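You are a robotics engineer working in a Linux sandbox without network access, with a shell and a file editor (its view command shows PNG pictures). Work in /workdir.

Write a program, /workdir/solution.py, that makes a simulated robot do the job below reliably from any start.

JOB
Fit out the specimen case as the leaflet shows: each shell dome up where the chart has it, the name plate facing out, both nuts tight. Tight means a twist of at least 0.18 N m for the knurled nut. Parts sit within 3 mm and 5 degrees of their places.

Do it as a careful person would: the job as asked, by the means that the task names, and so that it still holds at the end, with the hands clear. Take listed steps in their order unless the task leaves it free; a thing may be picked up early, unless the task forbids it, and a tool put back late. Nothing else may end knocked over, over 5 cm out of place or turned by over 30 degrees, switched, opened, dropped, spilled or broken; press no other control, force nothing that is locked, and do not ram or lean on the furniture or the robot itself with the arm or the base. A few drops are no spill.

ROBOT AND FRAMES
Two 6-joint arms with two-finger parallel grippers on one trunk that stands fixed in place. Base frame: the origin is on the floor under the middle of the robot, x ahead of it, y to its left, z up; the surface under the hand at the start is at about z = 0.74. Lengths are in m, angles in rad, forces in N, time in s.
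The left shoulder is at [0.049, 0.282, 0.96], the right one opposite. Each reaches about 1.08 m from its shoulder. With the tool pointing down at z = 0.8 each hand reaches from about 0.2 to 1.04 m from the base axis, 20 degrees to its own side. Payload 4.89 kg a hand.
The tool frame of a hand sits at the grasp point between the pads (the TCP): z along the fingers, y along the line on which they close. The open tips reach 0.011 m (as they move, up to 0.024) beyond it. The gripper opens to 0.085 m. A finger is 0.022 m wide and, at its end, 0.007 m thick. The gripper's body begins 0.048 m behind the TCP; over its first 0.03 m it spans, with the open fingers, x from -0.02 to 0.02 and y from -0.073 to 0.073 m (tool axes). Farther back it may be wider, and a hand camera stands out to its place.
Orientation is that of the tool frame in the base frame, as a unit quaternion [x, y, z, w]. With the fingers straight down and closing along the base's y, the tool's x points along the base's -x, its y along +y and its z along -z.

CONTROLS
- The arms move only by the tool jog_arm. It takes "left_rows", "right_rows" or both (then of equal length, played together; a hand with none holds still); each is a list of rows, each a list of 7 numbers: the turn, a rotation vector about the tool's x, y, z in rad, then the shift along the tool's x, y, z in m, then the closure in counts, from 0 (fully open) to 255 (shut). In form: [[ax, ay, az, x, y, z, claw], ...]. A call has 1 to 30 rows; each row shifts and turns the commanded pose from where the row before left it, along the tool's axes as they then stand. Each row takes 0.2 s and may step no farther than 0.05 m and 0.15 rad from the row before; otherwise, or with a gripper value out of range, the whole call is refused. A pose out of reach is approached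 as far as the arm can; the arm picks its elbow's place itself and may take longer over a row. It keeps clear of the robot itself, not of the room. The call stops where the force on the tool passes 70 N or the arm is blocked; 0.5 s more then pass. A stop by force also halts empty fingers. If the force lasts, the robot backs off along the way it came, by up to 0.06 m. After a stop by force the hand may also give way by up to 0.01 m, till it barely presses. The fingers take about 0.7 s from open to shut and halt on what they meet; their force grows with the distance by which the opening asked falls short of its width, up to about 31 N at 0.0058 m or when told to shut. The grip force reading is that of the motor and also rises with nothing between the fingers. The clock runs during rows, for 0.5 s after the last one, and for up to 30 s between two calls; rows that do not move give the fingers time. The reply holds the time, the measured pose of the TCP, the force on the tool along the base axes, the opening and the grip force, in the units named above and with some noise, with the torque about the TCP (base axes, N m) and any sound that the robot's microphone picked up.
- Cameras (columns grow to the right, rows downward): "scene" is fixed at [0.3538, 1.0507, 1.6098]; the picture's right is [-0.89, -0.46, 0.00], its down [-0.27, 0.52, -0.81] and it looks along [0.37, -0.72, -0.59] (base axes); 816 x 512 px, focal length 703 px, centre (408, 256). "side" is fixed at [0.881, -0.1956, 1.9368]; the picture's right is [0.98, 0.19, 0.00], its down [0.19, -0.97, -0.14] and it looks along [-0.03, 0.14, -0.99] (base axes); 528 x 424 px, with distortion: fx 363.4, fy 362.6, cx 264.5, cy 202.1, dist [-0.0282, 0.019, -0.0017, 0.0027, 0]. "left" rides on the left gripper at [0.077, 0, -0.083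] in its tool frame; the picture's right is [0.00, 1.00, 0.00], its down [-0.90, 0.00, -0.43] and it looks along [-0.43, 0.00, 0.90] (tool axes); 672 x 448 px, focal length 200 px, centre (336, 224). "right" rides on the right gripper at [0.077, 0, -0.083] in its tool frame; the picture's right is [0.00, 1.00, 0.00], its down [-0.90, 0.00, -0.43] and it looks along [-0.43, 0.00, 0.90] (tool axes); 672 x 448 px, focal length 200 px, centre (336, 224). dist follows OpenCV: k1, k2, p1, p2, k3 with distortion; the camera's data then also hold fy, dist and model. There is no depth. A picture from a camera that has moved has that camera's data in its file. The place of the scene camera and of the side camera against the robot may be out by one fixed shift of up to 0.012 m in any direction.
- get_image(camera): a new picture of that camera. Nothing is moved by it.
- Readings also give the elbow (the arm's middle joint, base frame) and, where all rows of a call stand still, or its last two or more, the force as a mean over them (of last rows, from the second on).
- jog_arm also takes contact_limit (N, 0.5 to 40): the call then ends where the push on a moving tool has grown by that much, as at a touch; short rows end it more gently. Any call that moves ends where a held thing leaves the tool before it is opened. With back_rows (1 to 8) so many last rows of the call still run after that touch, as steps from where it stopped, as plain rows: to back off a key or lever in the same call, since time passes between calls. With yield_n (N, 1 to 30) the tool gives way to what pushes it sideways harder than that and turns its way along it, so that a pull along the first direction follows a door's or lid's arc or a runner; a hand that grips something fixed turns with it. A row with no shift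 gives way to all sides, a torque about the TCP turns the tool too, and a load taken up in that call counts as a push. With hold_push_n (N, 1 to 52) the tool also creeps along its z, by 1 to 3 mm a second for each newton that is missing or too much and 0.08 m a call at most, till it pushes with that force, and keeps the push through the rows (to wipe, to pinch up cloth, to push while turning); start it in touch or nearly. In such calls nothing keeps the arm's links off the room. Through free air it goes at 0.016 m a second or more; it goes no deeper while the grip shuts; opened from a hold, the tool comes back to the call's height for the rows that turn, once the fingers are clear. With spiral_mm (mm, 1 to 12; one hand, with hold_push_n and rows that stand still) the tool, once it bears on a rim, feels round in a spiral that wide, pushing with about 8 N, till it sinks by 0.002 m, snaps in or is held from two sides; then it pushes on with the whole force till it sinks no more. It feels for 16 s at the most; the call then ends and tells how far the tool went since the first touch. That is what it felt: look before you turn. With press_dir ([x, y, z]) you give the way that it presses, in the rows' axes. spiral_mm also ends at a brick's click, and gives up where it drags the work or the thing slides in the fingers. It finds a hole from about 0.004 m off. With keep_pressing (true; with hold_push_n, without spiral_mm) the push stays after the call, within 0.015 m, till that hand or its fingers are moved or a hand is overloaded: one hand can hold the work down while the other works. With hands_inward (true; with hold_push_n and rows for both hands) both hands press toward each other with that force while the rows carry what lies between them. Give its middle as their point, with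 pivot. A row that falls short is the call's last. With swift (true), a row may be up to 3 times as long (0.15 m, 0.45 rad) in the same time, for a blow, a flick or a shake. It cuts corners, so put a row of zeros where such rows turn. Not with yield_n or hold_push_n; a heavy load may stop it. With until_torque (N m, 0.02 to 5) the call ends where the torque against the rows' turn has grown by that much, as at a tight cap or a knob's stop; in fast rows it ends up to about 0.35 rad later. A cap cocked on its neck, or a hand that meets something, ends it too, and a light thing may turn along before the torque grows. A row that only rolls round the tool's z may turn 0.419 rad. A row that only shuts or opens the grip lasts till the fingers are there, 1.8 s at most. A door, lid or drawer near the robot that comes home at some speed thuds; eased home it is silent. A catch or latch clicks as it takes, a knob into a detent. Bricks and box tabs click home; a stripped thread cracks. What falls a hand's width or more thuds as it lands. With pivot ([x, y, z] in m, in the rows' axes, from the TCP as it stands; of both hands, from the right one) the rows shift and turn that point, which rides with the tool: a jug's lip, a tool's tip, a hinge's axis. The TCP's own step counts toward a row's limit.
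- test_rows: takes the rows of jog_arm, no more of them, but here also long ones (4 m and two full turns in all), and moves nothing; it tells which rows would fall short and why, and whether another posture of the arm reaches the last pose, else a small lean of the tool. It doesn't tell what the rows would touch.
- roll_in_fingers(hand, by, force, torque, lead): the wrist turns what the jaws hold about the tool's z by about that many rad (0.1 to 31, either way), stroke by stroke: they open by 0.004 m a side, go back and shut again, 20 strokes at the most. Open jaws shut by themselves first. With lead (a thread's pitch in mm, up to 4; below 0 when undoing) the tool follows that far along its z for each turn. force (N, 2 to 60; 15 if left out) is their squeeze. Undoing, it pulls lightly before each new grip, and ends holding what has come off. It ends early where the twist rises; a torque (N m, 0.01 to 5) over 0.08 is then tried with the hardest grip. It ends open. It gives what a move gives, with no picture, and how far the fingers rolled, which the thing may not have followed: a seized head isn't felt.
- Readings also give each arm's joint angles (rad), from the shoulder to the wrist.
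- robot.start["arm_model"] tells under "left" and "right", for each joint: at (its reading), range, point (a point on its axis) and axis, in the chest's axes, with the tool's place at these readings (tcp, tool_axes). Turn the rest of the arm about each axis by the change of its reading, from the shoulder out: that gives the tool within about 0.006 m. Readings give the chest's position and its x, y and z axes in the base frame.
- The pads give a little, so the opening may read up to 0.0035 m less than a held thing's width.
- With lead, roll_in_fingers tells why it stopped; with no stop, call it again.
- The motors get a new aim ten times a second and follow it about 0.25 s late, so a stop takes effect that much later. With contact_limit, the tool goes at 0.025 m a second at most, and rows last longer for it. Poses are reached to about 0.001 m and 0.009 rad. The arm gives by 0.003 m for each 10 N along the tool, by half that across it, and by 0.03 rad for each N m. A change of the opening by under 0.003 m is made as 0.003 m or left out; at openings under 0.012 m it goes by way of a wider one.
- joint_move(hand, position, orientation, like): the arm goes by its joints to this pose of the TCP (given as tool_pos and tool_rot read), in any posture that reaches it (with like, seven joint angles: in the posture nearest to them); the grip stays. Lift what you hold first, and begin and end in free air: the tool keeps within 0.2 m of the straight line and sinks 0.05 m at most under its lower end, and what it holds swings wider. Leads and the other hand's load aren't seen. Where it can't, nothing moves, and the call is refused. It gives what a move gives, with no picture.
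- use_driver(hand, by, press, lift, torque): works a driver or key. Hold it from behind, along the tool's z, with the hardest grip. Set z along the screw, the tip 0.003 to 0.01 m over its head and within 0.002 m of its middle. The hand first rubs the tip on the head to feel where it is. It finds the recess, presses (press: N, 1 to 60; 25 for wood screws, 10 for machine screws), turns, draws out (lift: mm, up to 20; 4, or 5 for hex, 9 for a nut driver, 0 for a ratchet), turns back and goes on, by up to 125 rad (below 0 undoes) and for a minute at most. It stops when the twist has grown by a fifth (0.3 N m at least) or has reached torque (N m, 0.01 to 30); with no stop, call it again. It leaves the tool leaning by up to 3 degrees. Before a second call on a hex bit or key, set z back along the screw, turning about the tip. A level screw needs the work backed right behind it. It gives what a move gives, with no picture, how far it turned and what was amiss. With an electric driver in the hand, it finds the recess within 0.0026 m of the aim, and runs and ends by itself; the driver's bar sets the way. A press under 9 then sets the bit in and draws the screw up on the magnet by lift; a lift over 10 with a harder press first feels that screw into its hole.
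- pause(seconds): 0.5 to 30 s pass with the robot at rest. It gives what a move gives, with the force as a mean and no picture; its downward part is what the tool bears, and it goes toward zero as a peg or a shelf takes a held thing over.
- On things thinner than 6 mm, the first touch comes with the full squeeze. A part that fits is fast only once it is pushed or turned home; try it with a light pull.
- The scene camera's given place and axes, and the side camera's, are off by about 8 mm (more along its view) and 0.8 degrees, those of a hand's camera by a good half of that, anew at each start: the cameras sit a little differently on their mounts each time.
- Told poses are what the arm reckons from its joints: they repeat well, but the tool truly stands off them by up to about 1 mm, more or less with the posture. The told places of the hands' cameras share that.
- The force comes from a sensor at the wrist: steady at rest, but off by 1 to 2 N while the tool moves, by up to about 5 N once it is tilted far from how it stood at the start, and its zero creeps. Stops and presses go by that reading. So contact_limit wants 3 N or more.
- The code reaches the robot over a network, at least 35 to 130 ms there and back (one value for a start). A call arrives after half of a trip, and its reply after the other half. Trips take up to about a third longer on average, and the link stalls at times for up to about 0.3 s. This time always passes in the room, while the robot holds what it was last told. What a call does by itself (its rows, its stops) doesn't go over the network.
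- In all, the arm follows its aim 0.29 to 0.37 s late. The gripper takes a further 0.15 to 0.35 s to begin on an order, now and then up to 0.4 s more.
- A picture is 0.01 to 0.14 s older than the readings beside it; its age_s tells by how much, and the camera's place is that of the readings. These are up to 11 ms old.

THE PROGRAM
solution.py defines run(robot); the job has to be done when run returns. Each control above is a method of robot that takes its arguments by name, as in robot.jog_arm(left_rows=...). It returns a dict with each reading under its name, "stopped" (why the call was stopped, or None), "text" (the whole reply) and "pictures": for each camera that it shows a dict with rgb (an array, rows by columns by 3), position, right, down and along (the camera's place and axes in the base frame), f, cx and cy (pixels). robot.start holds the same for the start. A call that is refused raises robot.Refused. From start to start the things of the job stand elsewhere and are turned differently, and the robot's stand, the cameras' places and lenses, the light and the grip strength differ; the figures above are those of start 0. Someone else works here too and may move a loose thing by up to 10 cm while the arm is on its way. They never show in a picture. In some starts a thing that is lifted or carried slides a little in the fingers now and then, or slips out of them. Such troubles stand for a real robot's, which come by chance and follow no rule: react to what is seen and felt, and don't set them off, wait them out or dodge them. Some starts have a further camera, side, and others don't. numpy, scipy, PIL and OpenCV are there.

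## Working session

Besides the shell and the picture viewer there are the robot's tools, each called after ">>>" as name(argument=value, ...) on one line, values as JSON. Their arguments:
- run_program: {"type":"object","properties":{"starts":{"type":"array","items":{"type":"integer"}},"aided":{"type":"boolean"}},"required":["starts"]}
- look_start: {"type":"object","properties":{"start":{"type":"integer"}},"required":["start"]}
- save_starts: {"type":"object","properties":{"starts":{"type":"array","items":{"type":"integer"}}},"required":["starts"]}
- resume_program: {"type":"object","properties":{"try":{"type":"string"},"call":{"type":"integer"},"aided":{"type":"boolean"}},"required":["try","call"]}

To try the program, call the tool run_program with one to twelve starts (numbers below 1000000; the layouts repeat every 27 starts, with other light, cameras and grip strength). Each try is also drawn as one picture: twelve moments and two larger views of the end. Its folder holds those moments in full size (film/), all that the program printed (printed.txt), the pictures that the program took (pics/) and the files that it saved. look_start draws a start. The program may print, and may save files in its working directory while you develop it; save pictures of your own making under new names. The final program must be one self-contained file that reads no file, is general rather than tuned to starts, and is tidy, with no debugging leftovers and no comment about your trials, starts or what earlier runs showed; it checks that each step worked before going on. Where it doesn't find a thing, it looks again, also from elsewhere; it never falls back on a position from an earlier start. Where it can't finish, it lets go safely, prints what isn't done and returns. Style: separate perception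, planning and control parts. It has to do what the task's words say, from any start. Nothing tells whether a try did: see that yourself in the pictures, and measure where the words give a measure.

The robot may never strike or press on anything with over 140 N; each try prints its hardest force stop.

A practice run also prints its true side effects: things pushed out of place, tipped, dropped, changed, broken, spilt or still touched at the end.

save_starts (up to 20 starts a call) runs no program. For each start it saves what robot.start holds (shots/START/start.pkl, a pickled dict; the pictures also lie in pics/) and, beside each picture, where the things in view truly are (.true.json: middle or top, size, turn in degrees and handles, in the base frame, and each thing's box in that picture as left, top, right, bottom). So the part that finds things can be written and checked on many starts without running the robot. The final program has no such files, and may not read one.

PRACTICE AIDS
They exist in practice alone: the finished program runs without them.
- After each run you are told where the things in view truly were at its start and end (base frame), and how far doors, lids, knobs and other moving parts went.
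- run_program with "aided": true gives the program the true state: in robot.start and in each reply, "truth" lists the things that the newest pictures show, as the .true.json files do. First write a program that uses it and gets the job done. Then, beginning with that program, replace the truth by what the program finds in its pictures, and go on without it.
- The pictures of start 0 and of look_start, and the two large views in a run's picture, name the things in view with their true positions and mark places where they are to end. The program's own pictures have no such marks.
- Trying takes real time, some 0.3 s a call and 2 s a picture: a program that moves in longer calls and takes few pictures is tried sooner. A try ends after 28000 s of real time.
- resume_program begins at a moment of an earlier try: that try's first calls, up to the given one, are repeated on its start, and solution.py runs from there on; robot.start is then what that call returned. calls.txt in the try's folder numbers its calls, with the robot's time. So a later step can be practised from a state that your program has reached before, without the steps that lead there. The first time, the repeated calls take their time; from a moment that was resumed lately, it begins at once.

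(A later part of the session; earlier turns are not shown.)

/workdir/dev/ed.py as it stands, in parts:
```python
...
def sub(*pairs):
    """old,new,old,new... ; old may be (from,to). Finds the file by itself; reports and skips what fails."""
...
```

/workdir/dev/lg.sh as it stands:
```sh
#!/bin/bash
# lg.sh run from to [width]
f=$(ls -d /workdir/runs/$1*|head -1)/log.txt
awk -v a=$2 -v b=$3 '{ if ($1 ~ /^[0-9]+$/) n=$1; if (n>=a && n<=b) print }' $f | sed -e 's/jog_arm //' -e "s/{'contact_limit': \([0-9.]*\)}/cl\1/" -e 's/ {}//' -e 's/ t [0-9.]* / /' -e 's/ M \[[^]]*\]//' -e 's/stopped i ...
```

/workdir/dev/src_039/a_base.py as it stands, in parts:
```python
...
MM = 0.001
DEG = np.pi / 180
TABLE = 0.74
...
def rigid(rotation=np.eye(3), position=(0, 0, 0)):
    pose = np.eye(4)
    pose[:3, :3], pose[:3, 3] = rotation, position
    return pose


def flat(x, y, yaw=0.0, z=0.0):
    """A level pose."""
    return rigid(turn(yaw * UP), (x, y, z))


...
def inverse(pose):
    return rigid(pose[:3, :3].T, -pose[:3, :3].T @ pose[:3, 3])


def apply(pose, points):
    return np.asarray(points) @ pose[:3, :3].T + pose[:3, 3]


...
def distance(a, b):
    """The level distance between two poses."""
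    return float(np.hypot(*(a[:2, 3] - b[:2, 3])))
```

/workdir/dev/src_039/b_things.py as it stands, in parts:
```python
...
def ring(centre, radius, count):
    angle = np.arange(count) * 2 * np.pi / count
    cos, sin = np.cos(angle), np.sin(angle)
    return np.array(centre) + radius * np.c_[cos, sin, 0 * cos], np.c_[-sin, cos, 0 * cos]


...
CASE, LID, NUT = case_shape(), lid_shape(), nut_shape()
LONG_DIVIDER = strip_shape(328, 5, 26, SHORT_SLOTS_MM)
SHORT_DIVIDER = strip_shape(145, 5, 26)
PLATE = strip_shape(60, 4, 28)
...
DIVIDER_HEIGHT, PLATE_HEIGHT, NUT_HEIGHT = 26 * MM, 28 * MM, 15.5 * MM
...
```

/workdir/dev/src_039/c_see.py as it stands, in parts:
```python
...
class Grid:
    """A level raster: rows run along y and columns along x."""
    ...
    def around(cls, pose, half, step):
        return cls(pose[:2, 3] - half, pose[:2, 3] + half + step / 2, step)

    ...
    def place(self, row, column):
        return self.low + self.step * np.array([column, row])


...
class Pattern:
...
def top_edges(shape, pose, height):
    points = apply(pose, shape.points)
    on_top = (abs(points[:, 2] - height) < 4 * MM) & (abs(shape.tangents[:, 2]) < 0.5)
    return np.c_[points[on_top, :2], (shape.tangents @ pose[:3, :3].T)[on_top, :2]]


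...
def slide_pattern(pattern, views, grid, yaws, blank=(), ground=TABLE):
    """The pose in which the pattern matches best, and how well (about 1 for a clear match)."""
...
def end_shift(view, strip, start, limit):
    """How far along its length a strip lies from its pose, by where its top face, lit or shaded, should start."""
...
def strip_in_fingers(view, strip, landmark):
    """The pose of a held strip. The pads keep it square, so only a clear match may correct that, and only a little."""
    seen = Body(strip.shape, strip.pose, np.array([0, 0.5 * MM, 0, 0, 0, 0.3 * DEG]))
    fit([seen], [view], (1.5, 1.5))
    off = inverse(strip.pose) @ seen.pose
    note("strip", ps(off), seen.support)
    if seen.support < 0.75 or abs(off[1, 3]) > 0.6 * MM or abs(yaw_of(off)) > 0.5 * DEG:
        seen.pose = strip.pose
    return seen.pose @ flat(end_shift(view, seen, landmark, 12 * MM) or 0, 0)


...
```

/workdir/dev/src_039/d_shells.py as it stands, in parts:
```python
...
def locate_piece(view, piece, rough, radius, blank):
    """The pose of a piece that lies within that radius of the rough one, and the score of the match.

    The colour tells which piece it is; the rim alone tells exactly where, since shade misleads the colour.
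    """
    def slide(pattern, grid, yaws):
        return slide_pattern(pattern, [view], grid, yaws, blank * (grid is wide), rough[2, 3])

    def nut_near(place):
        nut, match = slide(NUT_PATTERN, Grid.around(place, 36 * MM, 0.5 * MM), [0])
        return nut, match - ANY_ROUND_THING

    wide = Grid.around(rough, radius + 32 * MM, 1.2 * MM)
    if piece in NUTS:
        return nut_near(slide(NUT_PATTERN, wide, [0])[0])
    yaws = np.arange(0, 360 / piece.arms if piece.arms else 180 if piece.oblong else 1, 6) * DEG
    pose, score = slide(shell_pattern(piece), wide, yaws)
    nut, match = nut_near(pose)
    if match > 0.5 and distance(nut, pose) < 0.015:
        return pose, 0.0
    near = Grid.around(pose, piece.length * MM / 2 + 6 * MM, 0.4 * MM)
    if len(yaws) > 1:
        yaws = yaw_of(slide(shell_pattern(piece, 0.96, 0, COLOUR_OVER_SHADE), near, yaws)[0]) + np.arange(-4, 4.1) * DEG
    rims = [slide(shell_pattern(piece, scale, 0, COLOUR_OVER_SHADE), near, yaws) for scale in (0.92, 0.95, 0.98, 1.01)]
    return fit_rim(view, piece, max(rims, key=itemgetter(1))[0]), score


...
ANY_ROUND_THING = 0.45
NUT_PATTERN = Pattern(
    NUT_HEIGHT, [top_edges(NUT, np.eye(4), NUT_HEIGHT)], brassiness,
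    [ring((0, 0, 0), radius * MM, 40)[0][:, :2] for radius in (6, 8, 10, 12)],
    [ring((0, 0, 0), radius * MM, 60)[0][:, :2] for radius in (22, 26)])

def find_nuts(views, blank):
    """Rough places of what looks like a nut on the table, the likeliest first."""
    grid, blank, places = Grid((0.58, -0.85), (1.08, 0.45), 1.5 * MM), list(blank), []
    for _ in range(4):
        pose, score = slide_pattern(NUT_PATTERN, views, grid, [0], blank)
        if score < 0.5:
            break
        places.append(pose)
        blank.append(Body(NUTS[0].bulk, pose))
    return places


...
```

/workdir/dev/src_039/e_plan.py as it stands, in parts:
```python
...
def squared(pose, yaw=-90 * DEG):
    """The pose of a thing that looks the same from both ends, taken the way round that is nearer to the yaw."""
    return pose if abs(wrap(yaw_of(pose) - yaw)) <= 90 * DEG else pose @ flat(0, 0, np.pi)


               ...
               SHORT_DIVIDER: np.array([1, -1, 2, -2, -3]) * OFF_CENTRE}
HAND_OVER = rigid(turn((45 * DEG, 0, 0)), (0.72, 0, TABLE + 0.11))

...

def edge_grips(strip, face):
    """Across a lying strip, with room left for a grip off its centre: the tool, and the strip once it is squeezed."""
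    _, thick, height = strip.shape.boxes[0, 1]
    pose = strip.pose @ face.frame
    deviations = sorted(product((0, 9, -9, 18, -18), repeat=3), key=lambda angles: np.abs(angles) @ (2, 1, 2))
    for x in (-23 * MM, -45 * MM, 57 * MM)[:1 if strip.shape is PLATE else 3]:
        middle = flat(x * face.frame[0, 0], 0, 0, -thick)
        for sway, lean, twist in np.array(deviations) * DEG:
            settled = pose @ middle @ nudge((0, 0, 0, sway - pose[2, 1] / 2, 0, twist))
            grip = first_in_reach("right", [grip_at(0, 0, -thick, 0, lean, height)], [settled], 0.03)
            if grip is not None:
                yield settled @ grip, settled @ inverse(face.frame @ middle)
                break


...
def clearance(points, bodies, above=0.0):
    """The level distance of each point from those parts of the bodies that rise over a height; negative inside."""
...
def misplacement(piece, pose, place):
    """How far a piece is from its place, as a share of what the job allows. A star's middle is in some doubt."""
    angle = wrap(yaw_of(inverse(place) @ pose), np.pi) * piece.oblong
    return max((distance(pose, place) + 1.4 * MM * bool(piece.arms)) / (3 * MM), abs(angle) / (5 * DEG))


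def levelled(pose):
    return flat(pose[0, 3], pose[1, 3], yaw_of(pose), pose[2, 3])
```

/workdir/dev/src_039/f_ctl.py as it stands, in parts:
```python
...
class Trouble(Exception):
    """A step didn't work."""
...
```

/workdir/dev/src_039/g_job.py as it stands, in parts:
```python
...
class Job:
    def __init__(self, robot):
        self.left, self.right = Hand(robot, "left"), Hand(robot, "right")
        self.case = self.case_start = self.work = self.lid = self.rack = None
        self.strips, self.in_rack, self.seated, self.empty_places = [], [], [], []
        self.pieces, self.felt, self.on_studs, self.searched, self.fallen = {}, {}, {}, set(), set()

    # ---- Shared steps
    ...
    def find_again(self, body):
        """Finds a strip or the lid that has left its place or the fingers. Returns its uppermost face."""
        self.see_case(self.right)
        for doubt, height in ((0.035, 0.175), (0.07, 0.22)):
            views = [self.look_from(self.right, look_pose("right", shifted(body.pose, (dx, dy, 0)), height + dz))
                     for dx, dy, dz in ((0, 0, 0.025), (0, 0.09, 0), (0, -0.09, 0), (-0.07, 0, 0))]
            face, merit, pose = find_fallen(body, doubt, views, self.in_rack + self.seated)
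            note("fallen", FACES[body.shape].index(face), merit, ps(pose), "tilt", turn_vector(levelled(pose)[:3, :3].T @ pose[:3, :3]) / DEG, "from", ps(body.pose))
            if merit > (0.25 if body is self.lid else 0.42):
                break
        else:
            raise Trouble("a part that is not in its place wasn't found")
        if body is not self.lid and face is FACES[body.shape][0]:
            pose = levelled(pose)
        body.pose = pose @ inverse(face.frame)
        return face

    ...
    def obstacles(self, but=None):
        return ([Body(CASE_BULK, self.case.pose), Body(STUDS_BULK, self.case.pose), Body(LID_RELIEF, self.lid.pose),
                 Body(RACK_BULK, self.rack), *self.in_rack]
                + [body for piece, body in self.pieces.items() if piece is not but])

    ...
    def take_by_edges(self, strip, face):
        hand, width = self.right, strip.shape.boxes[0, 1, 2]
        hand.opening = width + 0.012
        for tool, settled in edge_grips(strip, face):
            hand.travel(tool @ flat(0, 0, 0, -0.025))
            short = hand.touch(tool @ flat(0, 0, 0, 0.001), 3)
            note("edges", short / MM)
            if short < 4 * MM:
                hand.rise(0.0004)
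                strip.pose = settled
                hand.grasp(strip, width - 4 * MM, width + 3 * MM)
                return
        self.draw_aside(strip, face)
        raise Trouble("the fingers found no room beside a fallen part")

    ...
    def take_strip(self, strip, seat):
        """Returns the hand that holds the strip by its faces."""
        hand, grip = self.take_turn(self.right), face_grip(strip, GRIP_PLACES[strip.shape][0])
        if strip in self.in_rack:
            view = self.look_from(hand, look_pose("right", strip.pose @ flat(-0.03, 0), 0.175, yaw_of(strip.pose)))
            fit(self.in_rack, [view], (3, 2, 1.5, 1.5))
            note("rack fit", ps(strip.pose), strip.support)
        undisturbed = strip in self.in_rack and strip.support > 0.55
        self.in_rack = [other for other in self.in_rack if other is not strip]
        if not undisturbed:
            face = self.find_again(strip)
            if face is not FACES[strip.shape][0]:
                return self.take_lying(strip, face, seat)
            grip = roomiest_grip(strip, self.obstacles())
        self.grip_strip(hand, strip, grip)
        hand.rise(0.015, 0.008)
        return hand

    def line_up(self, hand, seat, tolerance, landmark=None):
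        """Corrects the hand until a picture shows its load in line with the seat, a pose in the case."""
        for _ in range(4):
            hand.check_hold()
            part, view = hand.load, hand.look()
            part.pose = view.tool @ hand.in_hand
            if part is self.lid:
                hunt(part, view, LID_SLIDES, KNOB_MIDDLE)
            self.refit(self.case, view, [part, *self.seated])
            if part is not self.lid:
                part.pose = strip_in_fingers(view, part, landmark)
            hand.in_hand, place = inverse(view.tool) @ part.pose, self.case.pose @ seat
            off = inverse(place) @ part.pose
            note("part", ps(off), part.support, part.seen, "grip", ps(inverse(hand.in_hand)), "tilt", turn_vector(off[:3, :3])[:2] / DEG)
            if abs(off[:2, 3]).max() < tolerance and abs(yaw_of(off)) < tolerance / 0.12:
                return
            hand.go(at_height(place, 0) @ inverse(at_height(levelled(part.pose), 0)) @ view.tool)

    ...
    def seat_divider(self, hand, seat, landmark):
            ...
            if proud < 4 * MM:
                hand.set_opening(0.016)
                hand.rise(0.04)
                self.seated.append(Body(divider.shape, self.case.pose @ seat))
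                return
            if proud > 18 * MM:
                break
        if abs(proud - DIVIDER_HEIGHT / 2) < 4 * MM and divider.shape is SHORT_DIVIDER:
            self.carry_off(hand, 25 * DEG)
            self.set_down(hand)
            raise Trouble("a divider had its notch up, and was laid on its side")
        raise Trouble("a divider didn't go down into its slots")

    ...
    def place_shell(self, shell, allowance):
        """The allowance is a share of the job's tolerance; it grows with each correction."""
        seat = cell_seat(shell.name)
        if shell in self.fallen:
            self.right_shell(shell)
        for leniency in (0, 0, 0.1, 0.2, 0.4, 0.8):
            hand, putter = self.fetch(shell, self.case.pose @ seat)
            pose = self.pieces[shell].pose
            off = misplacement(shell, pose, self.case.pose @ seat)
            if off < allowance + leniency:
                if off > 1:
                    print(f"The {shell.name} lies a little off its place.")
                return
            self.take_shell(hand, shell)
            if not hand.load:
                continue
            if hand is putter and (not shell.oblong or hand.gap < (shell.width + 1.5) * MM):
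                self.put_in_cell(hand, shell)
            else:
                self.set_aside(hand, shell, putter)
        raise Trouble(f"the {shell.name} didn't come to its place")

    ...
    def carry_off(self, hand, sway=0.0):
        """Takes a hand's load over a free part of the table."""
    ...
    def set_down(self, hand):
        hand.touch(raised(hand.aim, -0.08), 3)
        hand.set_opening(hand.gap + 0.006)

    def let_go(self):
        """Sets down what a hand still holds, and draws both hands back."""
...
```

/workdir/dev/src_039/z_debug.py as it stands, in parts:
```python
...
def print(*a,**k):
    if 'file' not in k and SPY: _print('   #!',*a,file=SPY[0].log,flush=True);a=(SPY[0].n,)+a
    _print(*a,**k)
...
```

```bash
cd /workdir/dev; sed -n 140,282p src/e_plan.py; cat ed.py; cat src/z_debug.py | head -100
```

```text
    return place


def clearance(points, bodies, above=0.0):
    """The level distance of each point from those parts of the bodies that rise over a height; negative inside."""
    least = np.full(len(points), np.inf)
    for body in bodies:
        local = apply(inverse(body.pose), points)[:, :2]
        for low, high in body.shape.boxes[body.pose[2, 3] + body.shape.boxes[:, 1, 2] > above, :, :2]:
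            beyond = np.maximum(low - local, local - high)
            least = np.minimum(least, np.linalg.norm(beyond.clip(0), axis=1) + beyond.max(axis=1).clip(max=0))
    return least


def lies_over(pose, body):
    return clearance(pose[None, :3, 3], [body])[0] <= 0


def reaches_upright(side, place):
    return all(within_reach(side, tool_pose(*place[:2, 3], TABLE + z)) for z in (0.02, 0.1))


def bearing_of(side, place):
    x, y = place[:2, 3] - shoulder(side)[:2]
    return np.arctan2(y, x)


def least_lean(side, place):
    """How far the hand must lean to reach the place."""
    for lean in np.arange(0, 46, 3) * DEG:
        pose = flat(*place[:2, 3], 0, TABLE) @ grip_at(0.008 * (lean > 0), 0, 0, bearing_of(side, place), lean, 0.04)
        if reaches_upright(side, place) or lean and all(within_reach(side, raised(pose, z)) for z in (0, 0.04)):
            break
    return lean


DIAGONAL = 41 * DEG


def closing_yaws(piece):
    """The tool's yaws against a piece with which the fingers hold it firmly."""
    if piece.arms:
        return np.pi / 2 + np.arange(piece.arms) * np.pi / piece.arms
    return np.arange(0, 1 if piece.oblong else 180, 3) * DEG


def span_of(piece, pose, frame):
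    """Where a piece begins and ends along the y of a frame."""
    outline = apply(inverse(frame) @ pose, np.c_[piece.outline(), np.zeros(60)])
    return outline[:, 1].min(), outline[:, 1].max()


@dataclass
class Pinch:
    """How to take a piece: the tool, with the shut fingertips on the ground, and the opening to go down with.

    `room` is the least space between a finger and the piece, and `settled` the piece's pose once it is squeezed.
    """
    tool: np.ndarray
    width: float
    opening: float
    room: float
    settled: np.ndarray


def table_pinch(side, piece, pose, obstacles, cramped):
    """The fingers keep clear of what stands round the piece. In a cramped place any hold will do, also off centre."""
    lean = least_lean(side, pose)
    yaws = bearing_of(side, pose) + np.array([0, -15, 15]) * DEG if lean else yaw_of(pose) + closing_yaws(piece)
    holds, options = [(yaw, 0, 0) for yaw in yaws], []
    if cramped and not lean:
        holds += product(yaw_of(pose) + np.arange(0, 180, 15) * DEG, (0, 5 * MM, -5 * MM), [4 * MM])
    for yaw, aside, penalty in holds:
        frame = flat(*pose[:2, 3], wrap(yaw, np.pi), pose[2, 3]) @ flat(aside, 0)
        low, high = span_of(piece, pose, frame)
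        tool = frame @ grip_at(0.005 * (lean > 0), (low + high) / 2, 0, 0, lean, high - low)
        fingers = [(x, y, 0) for x in (-0.011, 0, 0.011) for k in (6, 13, 20) for y in (low - k * MM, high + k * MM)]
        room = min(clearance(apply(frame, fingers), obstacles, pose[2, 3] + 3 * MM).min(), 0.01)
        merit = room - penalty - 0.3 * abs(aside) - 0.001 * abs(yaw_of(frame)) + within_reach(side, raised(tool, 0.04))
        options.append((merit, Pinch(tool, high - low, high - low + 0.012, 0.006, pose)))
    return max(options, key=itemgetter(0))[1]


def finger_bulks(pinch):
    """The room that the open fingers take."""
    middle = flat(*pinch.tool[:2, 3], tool_yaw(pinch.tool), pinch.settled[2, 3])
    return [Body(FINGER_BULK, middle @ flat(0, s * (pinch.opening / 2 + 7 * MM))) for s in (1, -1)]


def cell_pinch(shell, pose, cell):
    """The fingers keep clear of the walls of the cell and, as far as that allows, of the shell."""
    off, options = inverse(cell) @ pose, []
    for angle in np.arange(0, 180, 3) * DEG:
        yaw, twist = yaw_of(off) + angle, min(wrap(angle - closing_yaws(shell), np.pi), key=abs)
        over = flat(*off[:2, 3], yaw, off[2, 3])
        low, high = span_of(shell, off, over)
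        middle, lopsided = apply(over, (0, (low + high) / 2, 0)), np.mean(span_of(shell, off @ flat(0, 0, twist), over))
        for opening in np.arange(24, 48) * MM:
            corners = [(s * x, opening / 2 + y, 0) for x, y in ((0.011, 0.007), (0.007, 0.0135)) for s in (1, -1)]
            play = CELL_HALF - 1.1 * MM - abs(apply(flat(0, 0, yaw), corners)[:, :2]).max(axis=0)
            if play.min() > 0 and abs(twist) < 50 * DEG:
                frame = flat(*np.clip(middle[:2], -play, play), yaw, off[2, 3])
                aside, across, _ = apply(inverse(frame), middle)
                room = (opening - high + low) / 2 - abs(across)
                merit = min(room, 3 * MM) - 0.4 * max(abs(aside) - 2 * MM, 0) - 5 * MM * abs(twist)
                settled = frame @ flat(aside, -lopsided, twist - angle)
                options.append((merit, cell @ frame, high - low, opening, room, cell @ settled))
    _, frame, width, *rest = max(options, key=itemgetter(0))
    return Pinch(squared(frame, 0) @ grip_at(0, 0, 0, 0, 0, width), width, *rest)


RAKE_GAP = 16 * MM


def rake_way(side, piece, pose, obstacles):
    """The tool behind a far piece and at the end of a clear lane that leads to upright reach, or None."""
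    behind, best, most = piece.length * MM / 2 + 0.017, None, 0.02
    for angle in np.array([0, -15, 15, -30, 30, -45, 45]) * DEG:
        frame = flat(*pose[:2, 3], bearing_of(side, pose) + angle, pose[2, 3])
        grip = first_in_reach(side, [grip_at(behind, 0, 0, 0, lean, RAKE_GAP) for lean in LEANS], [frame], 0.04)
        for length in np.arange(0.03, 0.2, 0.01):
            end = frame @ flat(-length, 0)
            lane = apply(frame, np.c_[np.linspace(-length, behind, 20), np.zeros((20, 2))])
            room = min(clearance(lane, obstacles).min(), clearance(lane[:1], obstacles)[0] - 0.015, 0.04)
            if grip is not None and room > most + MM and reaches_upright(side, end @ flat(0.025, 0)):
                best, most = (frame @ grip, end @ flat(-0.006, 0) @ grip), room
    return best


def tool_for(place, in_hand, yaw):
    """The upright tool, turned to that yaw, such that what it holds is at the place."""
    pose = rigid(turn(yaw * UP) @ TOOL_DOWN)
    return shifted(pose, place[:3, 3] - (pose @ in_hand)[:3, 3])


def free_spot(sides, near, obstacles, room, extent=((0, 0, 0),)):
    """A place on the table that these hands reach upright, with that much room round an extent if that can be."""
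    points = Grid((0.67, -0.6), (0.9, 0.54), 0.01).points(TABLE).reshape(-1, 3)
    free = np.min([clearance(points + offset, obstacles) for offset in extent], axis=0)
    merit = np.minimum(free, room) - 0.03 * np.linalg.norm(points - near[:3, 3], axis=1)
    return next(rigid(position=point) for point in points[np.argsort(-merit)]
                if all(reaches_upright(side, rigid(position=point + (0.02, 0, 0))) for side in sides))

import glob
def sub(*pairs):
    """old,new,old,new... ; old may be (from,to). Finds the file by itself; reports and skips what fails."""
    for a,b in zip(pairs[::2],pairs[1::2]):
        key=a[0] if isinstance(a,tuple) else a
        hits=[(p,s) for p in glob.glob('/workdir/dev/src/*.py') for s in [open(p).read()] for _ in range(s.count(key))]
        if len(hits)!=1: print('SKIPPED',len(hits),repr(key[:90]));continue
        p,s=hits[0]
        if isinstance(a,tuple):
            i=s.index(a[0]);j=s.find(a[1],i) if a[1] else len(s)
            if j<0: print('SKIPPED no end',a);continue
            s=s[:i]+b+s[j:]
        else: s=s.replace(a,b)
        open(p,'w').write(s)
import pickle,os,traceback
def ps(p): return '(%.1f %.1f %.1f yaw %.2f)'%(*(p[:3,3]*1000),yaw_of(p)/DEG)
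def ms(c):
    d=inverse(CAMERA_MOUNT)@c.mount;return np.round(np.r_[d[:3,3],turn_vector(d[:3,:3])]*1000,1)
class Spy:
    def __init__(s,r): s.r=r;s.start=r.start;s.Refused=r.Refused;s.n=CALL0;s.truth=None;s.log=open('log.txt','w')
    def __getattr__(s,name):
        def f(**kw):
            o=getattr(s.r,name)(**kw);s.n+=1
            if o.get('pictures'): s.truth=o.get('truth')
            side='left' if 'left_rows' in kw or kw.get('hand')=='left' else 'right'
            if name not in('get_image','test_rows'):
                print(s.n,name,side,len(kw.get(side+'_rows',[])),{k:v for k,v in kw.items() if 'rows' not in k},'t',o['time'],o[side+'_tool_pos'],o[side+'_tool_rot'],'F',o[side+'_ft_force'],'M',o[side+'_moment'],'gap',o[side+'_finger_gap'],o[side+'_finger_force'],o['stopped'],'|',' '.join(l for l in o['text'].split('\n') if not l.startswith(('left_','right_','chest','time'))),file=s.log,flush=True)
            else: print(s.n,name,kw.get('camera'),file=s.log,flush=True)
            return o
        return f
_print=print
def fmt(x):
    if isinstance(x,(float,np.floating)): return '%.2f'%x
    if isinstance(x,np.ndarray): return str(np.round(x,2))
    return str(x)
def note(*a):
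    if a and a[0] is not None: _print('   #',*map(fmt,a),file=SPY[0].log,flush=True)
def print(*a,**k):
    if 'file' not in k and SPY: _print('   #!',*a,file=SPY[0].log,flush=True);a=(SPY[0].n,)+a
    _print(*a,**k)
SPY=[]
_look=Hand.look
def _look2(self):
    v=_look(self);v.n=SPY[0].n
    pickle.dump(dict(rgb=v.rgb.astype(np.uint8),tool=v.tool,mount=v.camera.mount,gap=self.gap,side=self.side,truth=SPY[0].truth),open('v%04d.pkl'%v.n,'wb'));return v
Hand.look=_look2
def dump(job):
    bodies=[]
    def d(o):
        if isinstance(o,Body):
            if not any(o is b for b in bodies): bodies.append(o)
            return ('Body',([k for k,v in globals().items() if v is o.shape]+[o.shape.boxes])[0],o.pose,o.freedom,[o is b for b in bodies].index(True))
        if isinstance(o,Hand): return ('Hand',o.aim,o.opening,o.camera.mount)
        if isinstance(o,list): return ('list',[d(x) for x in o])
        if isinstance(o,dict): return ('dict',{getattr(k,'name',k):d(x) for k,x in o.items()})
        if isinstance(o,Piece): return ('piece',o.name)
        if isinstance(o,set): return ('raw',set())
        return ('raw',o)
    return {k:d(v) for k,v in vars(job).items()}
BODIES={}
def undump(d,old=None):
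    P={**SHELLS,**{n.name:n for n in NUTS}}
    if d[0]=='Body': return BODIES.setdefault(d[4],Body(globals()[d[1]] if isinstance(d[1],str) else Shape(np.zeros((0,3)),np.zeros((0,3)),d[1]),d[2],d[3]))
    if d[0]=='Hand': old.aim,old.opening,old.camera.mount=d[1:];return old
    if d[0]=='list': return [undump(x) for x in d[1]]
    if d[0]=='dict': return {P.get(k,k):undump(x) for k,x in d[1].items()}
    if d[0]=='piece': return P[d[1]]
    return d[1]
def _cp(job,name):
    pickle.dump((SPY[0].n,dump(job)),open('state_%s.pkl'%name.replace(' ','_'),'wb'));note('DONE',name)
Job.checkpoint=_cp
def _true(job,piece,pose):
    for t in SPY[0].truth or []:
        if t['name']==piece.name:
            P=flat(*t['centre'][:2],t['yaw']*DEG,t['foot_top_z'][0]);return 'TRUE '+ps(inverse(job.case.pose)@P)+' tilt %s'%t['tilt']
    return ''
Job.true=_true
def final(job,name='final'):
    import json
    o=SPY[0].get_image(camera='scene');json.dump(o.get('truth'),open(name+'.json','w'))
def run(robot):
    SPY.clear();BODIES.clear();SPY.append(Spy(robot));job=Job(SPY[0])
    if STATE:
        import base64
        for k,d in pickle.loads(base64.b64decode(STATE)).items(): setattr(job,k,undump(d,getattr(job,k,None)))
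    try:
        for st in STAGES:
            if '\n' in st: exec(st,dict(globals(),job=job,self=job,R=job.right,L=job.left));continue
            first,last=st.replace('_',' ').split(':');on=not first;stop=False
            for stage,steps in job.stages().items():
                if 'shells' in stage and job.case is None: continue
                todo=[]
                for s in steps():
                    on=on or s[0]==first
                    if on and not stop: todo.append(s)
                    stop=stop or s[0]==last
                undone=job.finish(todo)
                if undone:
                    print('FAILED',undone)
                    break
                if stage=='checking the shells' and todo: job.park(job.left);final(job,'open')
                if stop: break
        for h in (job.left,job.right): job.park(h)
        final(job)
    except Exception: print(traceback.format_exc()[-700:])
```

```bash
cd /workdir/dev; cat > p4.py <<'E'
from ed import sub
sub(
('NUT_PATTERN = Pattern(','def find_nuts'),
'''NUT_PATTERNS = [Pattern(NUT_HEIGHT, [top_edges(NUT, np.eye(4), NUT_HEIGHT)], tint,
                        [ring((0, 0, 0), radius * MM, 40)[0][:, :2] for radius in (6, 8, 10, 12)],
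                        [ring((0, 0, 0), radius * MM, 60)[0][:, :2] for radius in (22, 26)])
                for tint in (yellowness, brassiness)]


def slide_nut(views, grid, blank=(), ground=TABLE):
    """The best match of a nut, on the pale table or on the yellow rack."""
    return max((slide_pattern(pattern, views, grid, [0], blank, ground) for pattern in NUT_PATTERNS), key=itemgetter(1))


''',
'pose, score = slide_pattern(NUT_PATTERN, views, grid, [0], blank)','pose, score = slide_nut(views, grid, blank)',
'nut, match = slide(NUT_PATTERN, Grid.around(place, 36 * MM, 0.5 * MM), [0])','nut, match = slide_nut([view], Grid.around(place, 36 * MM, 0.5 * MM), (), rough[2, 3])',
'''        return nut_near(slide(NUT_PATTERN, wide, [0])[0])
''','''        nut, match = nut_near(slide_nut([view], wide, blank, rough[2, 3])[0])
        return nut, match + 0.35 * (distance(nut, rough) < 4 * MM)
''',
'''    The colour tells which piece it is; the rim alone tells exactly where, since shade misleads the colour.
''','''    The colour tells which piece it is; the rim alone tells exactly where, since shade misleads the colour.
    A nut may glare white, so where it is expected its shape is enough.
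''',
# second opinion
'''            off = misplacement(shell, pose, self.case.pose @ seat)
            if off < allowance + leniency:
                if off > 1:
                    print(f"The {shell.name} lies a little off its place.")
''','''            off = misplacement(shell, pose, self.case.pose @ seat)
            if shell in self.accepted:
                off = (off + self.accepted.pop(shell)) / 2
            if off < allowance + leniency:
                self.accepted[shell] = off
                if off > 1:
                    print(f"The {shell.name} lies a little off its place.")
''',
'''        """The allowance is a share of the job's tolerance; it grows with each correction."""
''','''        """The allowance, a share of the job's tolerance, grows with each correction. Two sightings are averaged."""
''',
'''        self.pieces, self.felt, self.on_studs, self.searched, self.fallen = {}, {}, {}, set(), set()
''','''        self.pieces, self.felt, self.accepted, self.on_studs = {}, {}, {}, {}
        self.searched, self.fallen = set(), set()
''',
# standing strips
'''            pose = levelled(pose)
        body.pose = pose @ inverse(face.frame)
''','''            pose = levelled(pose) if body.shape is PLATE else squared(levelled(pose), 0)
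        body.pose = pose @ inverse(face.frame)
''',
'''    """The pose of a held strip. The pads keep it square, so only a clear match may correct that, and only a little."""
''','''    """The pose of a held strip, and whether the landmark shows at which its top face should start.

    The pads keep the strip square, so only a clear match may correct that, and only a little.
    """
''',
'''    return seen.pose @ flat(end_shift(view, seen, landmark, 12 * MM) or 0, 0)
''','''    for limit in (12 * MM, 30 * MM):
        shift = end_shift(view, seen, landmark, limit)
        if shift is not None:
            return seen.pose @ flat(shift, 0), True
    return seen.pose, False
''',
'''                part.pose = strip_in_fingers(view, part, landmark)
''','''                part.pose, marked = strip_in_fingers(view, part, landmark)
                if not marked and part.shape is LONG_DIVIDER and part in self.fallen:
                    self.reject_inverted(hand)
''',
'''            self.carry_off(hand, 25 * DEG)
            self.set_down(hand)
            raise Trouble("a divider had its notch up, and was laid on its side")
''','''            self.reject_inverted(hand)
''',
'''    def line_up(self, hand, seat, tolerance, landmark=None):
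''','''    def reject_inverted(self, hand):
        self.carry_off(hand, 25 * DEG)
        self.set_down(hand)
        raise Trouble("a divider was upside down, and was laid on its side")

    def line_up(self, hand, seat, tolerance, landmark=None):
''',
'''        if not undisturbed:
            face = self.find_again(strip)
''','''        if not undisturbed:
            self.fallen.add(strip)
            face = self.find_again(strip)
''',
('def edge_grips(strip, face):','        middle = flat(x * face'),
'''def edge_grips(strip, face, obstacles):
    """Across a lying strip, with room left for a grip off its centre: the tool, and the strip once it is squeezed."""
    def cramped(x):
        fingers = apply(pose, [(x * face.frame[0, 0] + dx, y, 0) for dx in (-0.011, 0.011) for y in (-0.032, 0.032)])
        return clearance(fingers, obstacles, pose[2, 3]).min() < MM

    _, thick, height = strip.shape.boxes[0, 1]
    pose = strip.pose @ face.frame
    deviations = sorted(product((0, 9, -9, 18, -18), repeat=3), key=lambda angles: np.abs(angles) @ (2, 1, 2))
    for x in sorted(EDGE_PLACES[strip.shape], key=cramped)[:4]:
''',
'HAND_OVER = rigid(','''EDGE_PLACES = {LONG_DIVIDER: np.array([-23, -45, 57, -75, 85]) * MM, PLATE: np.array([-23]) * MM,
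               SHORT_DIVIDER: np.array([-23, -45, 57]) * MM}
HAND_OVER = rigid(''',
'in edge_grips(strip, face):','in edge_grips(strip, face, self.obstacles()):',
)
E
python3 p4.py; grep -n "@dataclass" -A1 src/c_see.py | head; grep -n "def slide(pattern" -A3 src/d_shells.py
```

```text
129:@dataclass
130-class Pattern:
--
215:@dataclass(eq=False)
216-class Body:
102:    def slide(pattern, grid, yaws):
103-        return slide_pattern(pattern, [view], grid, yaws, blank * (grid is wide), rough[2, 3])
104-
105-    def nut_near(place):
```

```bash
cd /workdir/dev; cat build.py; sed -n 84,92p ../runs/039_start247/calls.txt | cut -c1-150; grep -n "^14[3-6] " ../runs/039_start247/calls.txt | cut -c1-150; ./lg.sh 039_start247 135 146 150
```

```text
# python3 build.py stage1,stage2 [state.pkl]   |  python3 build.py final
import sys,glob,pickle,base64
src=''.join(open(f).read() for f in sorted(glob.glob('/workdir/dev/src/[a-y]_*.py')))
if sys.argv[1]=='final': src=''.join(l for l in src.splitlines(True) if not l.lstrip().startswith('note(')).rstrip()+'\n'
else:
    st,n=None,0
    if len(sys.argv)>2:
        n,d=pickle.load(open(sys.argv[2],'rb'));n=int(sys.argv[3]) if len(sys.argv)>3 else n;st=base64.b64encode(pickle.dumps(d)).decode();print('resume at call',n)
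    stages=[open(s[1:]).read() if s[0]=='@' else s for s in sys.argv[1].split(',')]
    src+=f"STAGES={stages!r}\nSTATE={st!r}\nCALL0={n}\n"+open('/workdir/dev/src/z_debug.py').read()
open('/workdir/solution.py','w').write(src);compile(src,'s','exec')
84 188.9 s jog_arm
85 190.2 s jog_arm
86 191.2 s jog_arm
87 192.5 s jog_arm
88 195.7 s jog_arm
89 195.9 s get_image
90 198.1 s jog_arm
91 198.2 s get_image
92 200.1 s jog_arm
143:143 341.1 s jog_arm
144:144 342.3 s jog_arm
145:145 343.5 s jog_arm
146:146 349.5 s jog_arm
135 right 24 [0.8599,-0.3467,0.8013] [0.986,0.131,0.01,-0.102] F [1.1,0.3,0.3] gap 0.0373 0.0
136 right 11 cl3 [0.8605,-0.346,0.8002] [0.986,0.132,0.01,-0.101] F [1.2,-0.2,0.2] gap 0.0373 0.0 TOUCH 3
   # edges 25.26
137 right 3 [0.8818,-0.3438,0.801] [0.986,0.132,0.009,-0.102] F [0.7,0.1,3.2] gap 0.0373 0.0
138 right 11 cl3 [0.8819,-0.3439,0.801] [0.986,0.132,0.009,-0.101] F [0.9,-0.2,0.9] gap 0.0373 0.1 TOUCH 3
   # edges 26.12
139 right 5 [0.7813,-0.3552,0.801] [0.994,0.052,-0.005,-0.099] F [1.9,0.1,0.5] gap 0.0373 0.0
140 right 11 cl3 [0.7805,-0.3492,0.7754] [0.994,0.053,-0.005,-0.099] F [0.9,-0.5,0.3] gap 0.0373 0.1
   # edges 0.00
141 right 1 [0.7805,-0.3493,0.7753] [0.994,0.052,-0.005,-0.099] F [1.0,-0.3,0.0] gap 0.0373 0.0
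142 right 1 [0.7809,-0.3498,0.7871] [0.994,0.052,-0.003,-0.097] F [-3.9,0.5,23.8] gap 0.0104 41.2
143 right 1 [0.7826,-0.3517,0.7914] [0.994,0.052,-0.002,-0.094] F [1.3,0.2,0.0] gap 0.018 0.0
   #! long divider: the right hand missed its grip
144 left 2 [0.5613,0.5007,0.9808] [0.001,1.0,0.0,-0.001] F [-0.4,0.1,-0.2] gap 0.0851 0.0
145 right 2 [0.7811,-0.3553,0.8146] [0.994,0.052,-0.003,-0.1] F [1.4,0.1,-0.1] gap 0.018 0.2
146 right 26 [0.7848,-0.148,0.8573] [-0.002,1.0,0.003,0.002] F [0.8,-0.1,-0.2] gap 0.0848 0.0
```

```bash
cd /workdir/dev; cat > x_247.py <<'E'
for h in (R,L): h.aim,h.opening=h.pose,h.gap
job.in_rack=job.in_rack[1:]
job.strips[0].pose=flat(.835,-.327,-173.8*DEG,.748) if R.gap>.01 else flat(.8142,-.2817,19*DEG,.8039)
job.let_go()
E
python3 build.py @x_247.py,long_divider:short_divider_1 ../runs/039_start247/state_search_for_the_shells.pkl 143
```

```text
resume at call 143
```

>>> resume_program(try="039_start247", call=143, aided=true)

```text
start 247: the program ran to its end; ended at 694 s after 141 calls; force stops 2, the hardest at 70 N; side effects: none; picture: runs/040_start247/film.png
truly, at the start (base frame, m): specimen case middle [0.896, -0.08, 0.767], turned -90.0 degrees; long divider middle [0.835, -0.322, 0.761], turned 6.0 degrees; short divider middle [0.966, -0.413, 0.761], turned -84.0 degrees; short divider middle [0.924, -0.418, 0.761], turned -84.0 degrees; short divider middle [0.882, -0.422, 0.761], turned -84.0 degrees; short divider middle [0.841, -0.427, 0.761], turned -84.0 degrees; name plate middle [0.777, -0.434, 0.762], turned -84.0 degrees; fan scallop middle [0.755, 0.323, 0.746], turned 87.0 degrees; young paua middle [0.973, 0.175, 0.747], turned 2.0 degrees; rock mussel middle [0.926, 0.453,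 0.747], turned 52.0 degrees; ribbed cockle middle [0.817, 0.244, 0.748], turned -69.0 degrees; sea urchin middle [0.659, 0.268, 0.75], turned 76.0 degrees; spotted cowrie middle [0.715, 0.191, 0.75], turned -13.0 degrees; turban snail middle [0.904, 0.209, 0.752], turned 18.0 degrees; violet snail middle [0.855, 0.3, 0.75], turned 179.0 degrees; cushion star middle [0.972, 0.306, 0.746], turned -101.0 degrees
truly, at the end (base frame, m): specimen case middle [0.693, -0.047, 0.767], turned -84.0 degrees; long divider middle [0.669, 0.523, 0.742], turned -85.0 degrees; short divider middle [0.966, -0.413, 0.761], turned -84.0 degrees; short divider middle [0.924, -0.417, 0.761], turned -84.0 degrees; short divider middle [0.883, -0.421, 0.761], turned -84.0 degrees; short divider middle [0.841, -0.427, 0.761], turned -84.0 degrees; name plate middle [0.777, -0.433, 0.762], turned -84.0 degrees; fan scallop middle [0.755, 0.323, 0.746], turned 87.0 degrees; young paua middle [0.973, 0.175, 0.747], turned 2.0 degrees; rock mussel middle [0.926, 0.453, 0.747], turned 52.0 degrees; ribbed cockle middle [0.817, 0.244, 0.748], turned -69.0 degrees; sea urchin middle [0.659, 0.268, 0.75], turned 76.0 degrees; spotted cowrie middle [0.715, 0.191, 0.75], turned -13.0 degrees; turban snail middle [0.904, 0.209, 0.752], turned 18.0 degrees; violet snail middle [0.855, 0.3, 0.75], turned 179.0 degrees; cushion star middle [0.972, 0.306, 0.746], turned -101.0 degrees
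166 long divider: a divider was upside down, and was laid on its side
187 long divider: the right hand was stopped in row 5 (right hand): the force on the tool passed its limit at 70 N (the readings are from after the stop); the commanded pose is now the measured one
210 long divider: the fingers found no room beside a fallen part
225 long divider: the right hand was stopped in row 4 (right hand): the force on the tool passed its limit at 70 N (the readings are from after the stop); the commanded pose is now the measured one
264 long divider: a divider was upside down, and was laid on its side
279 long divider: the robot refused: row 1 steps farther than a row can; nothing moved
281 FAILED ['long divider']
```

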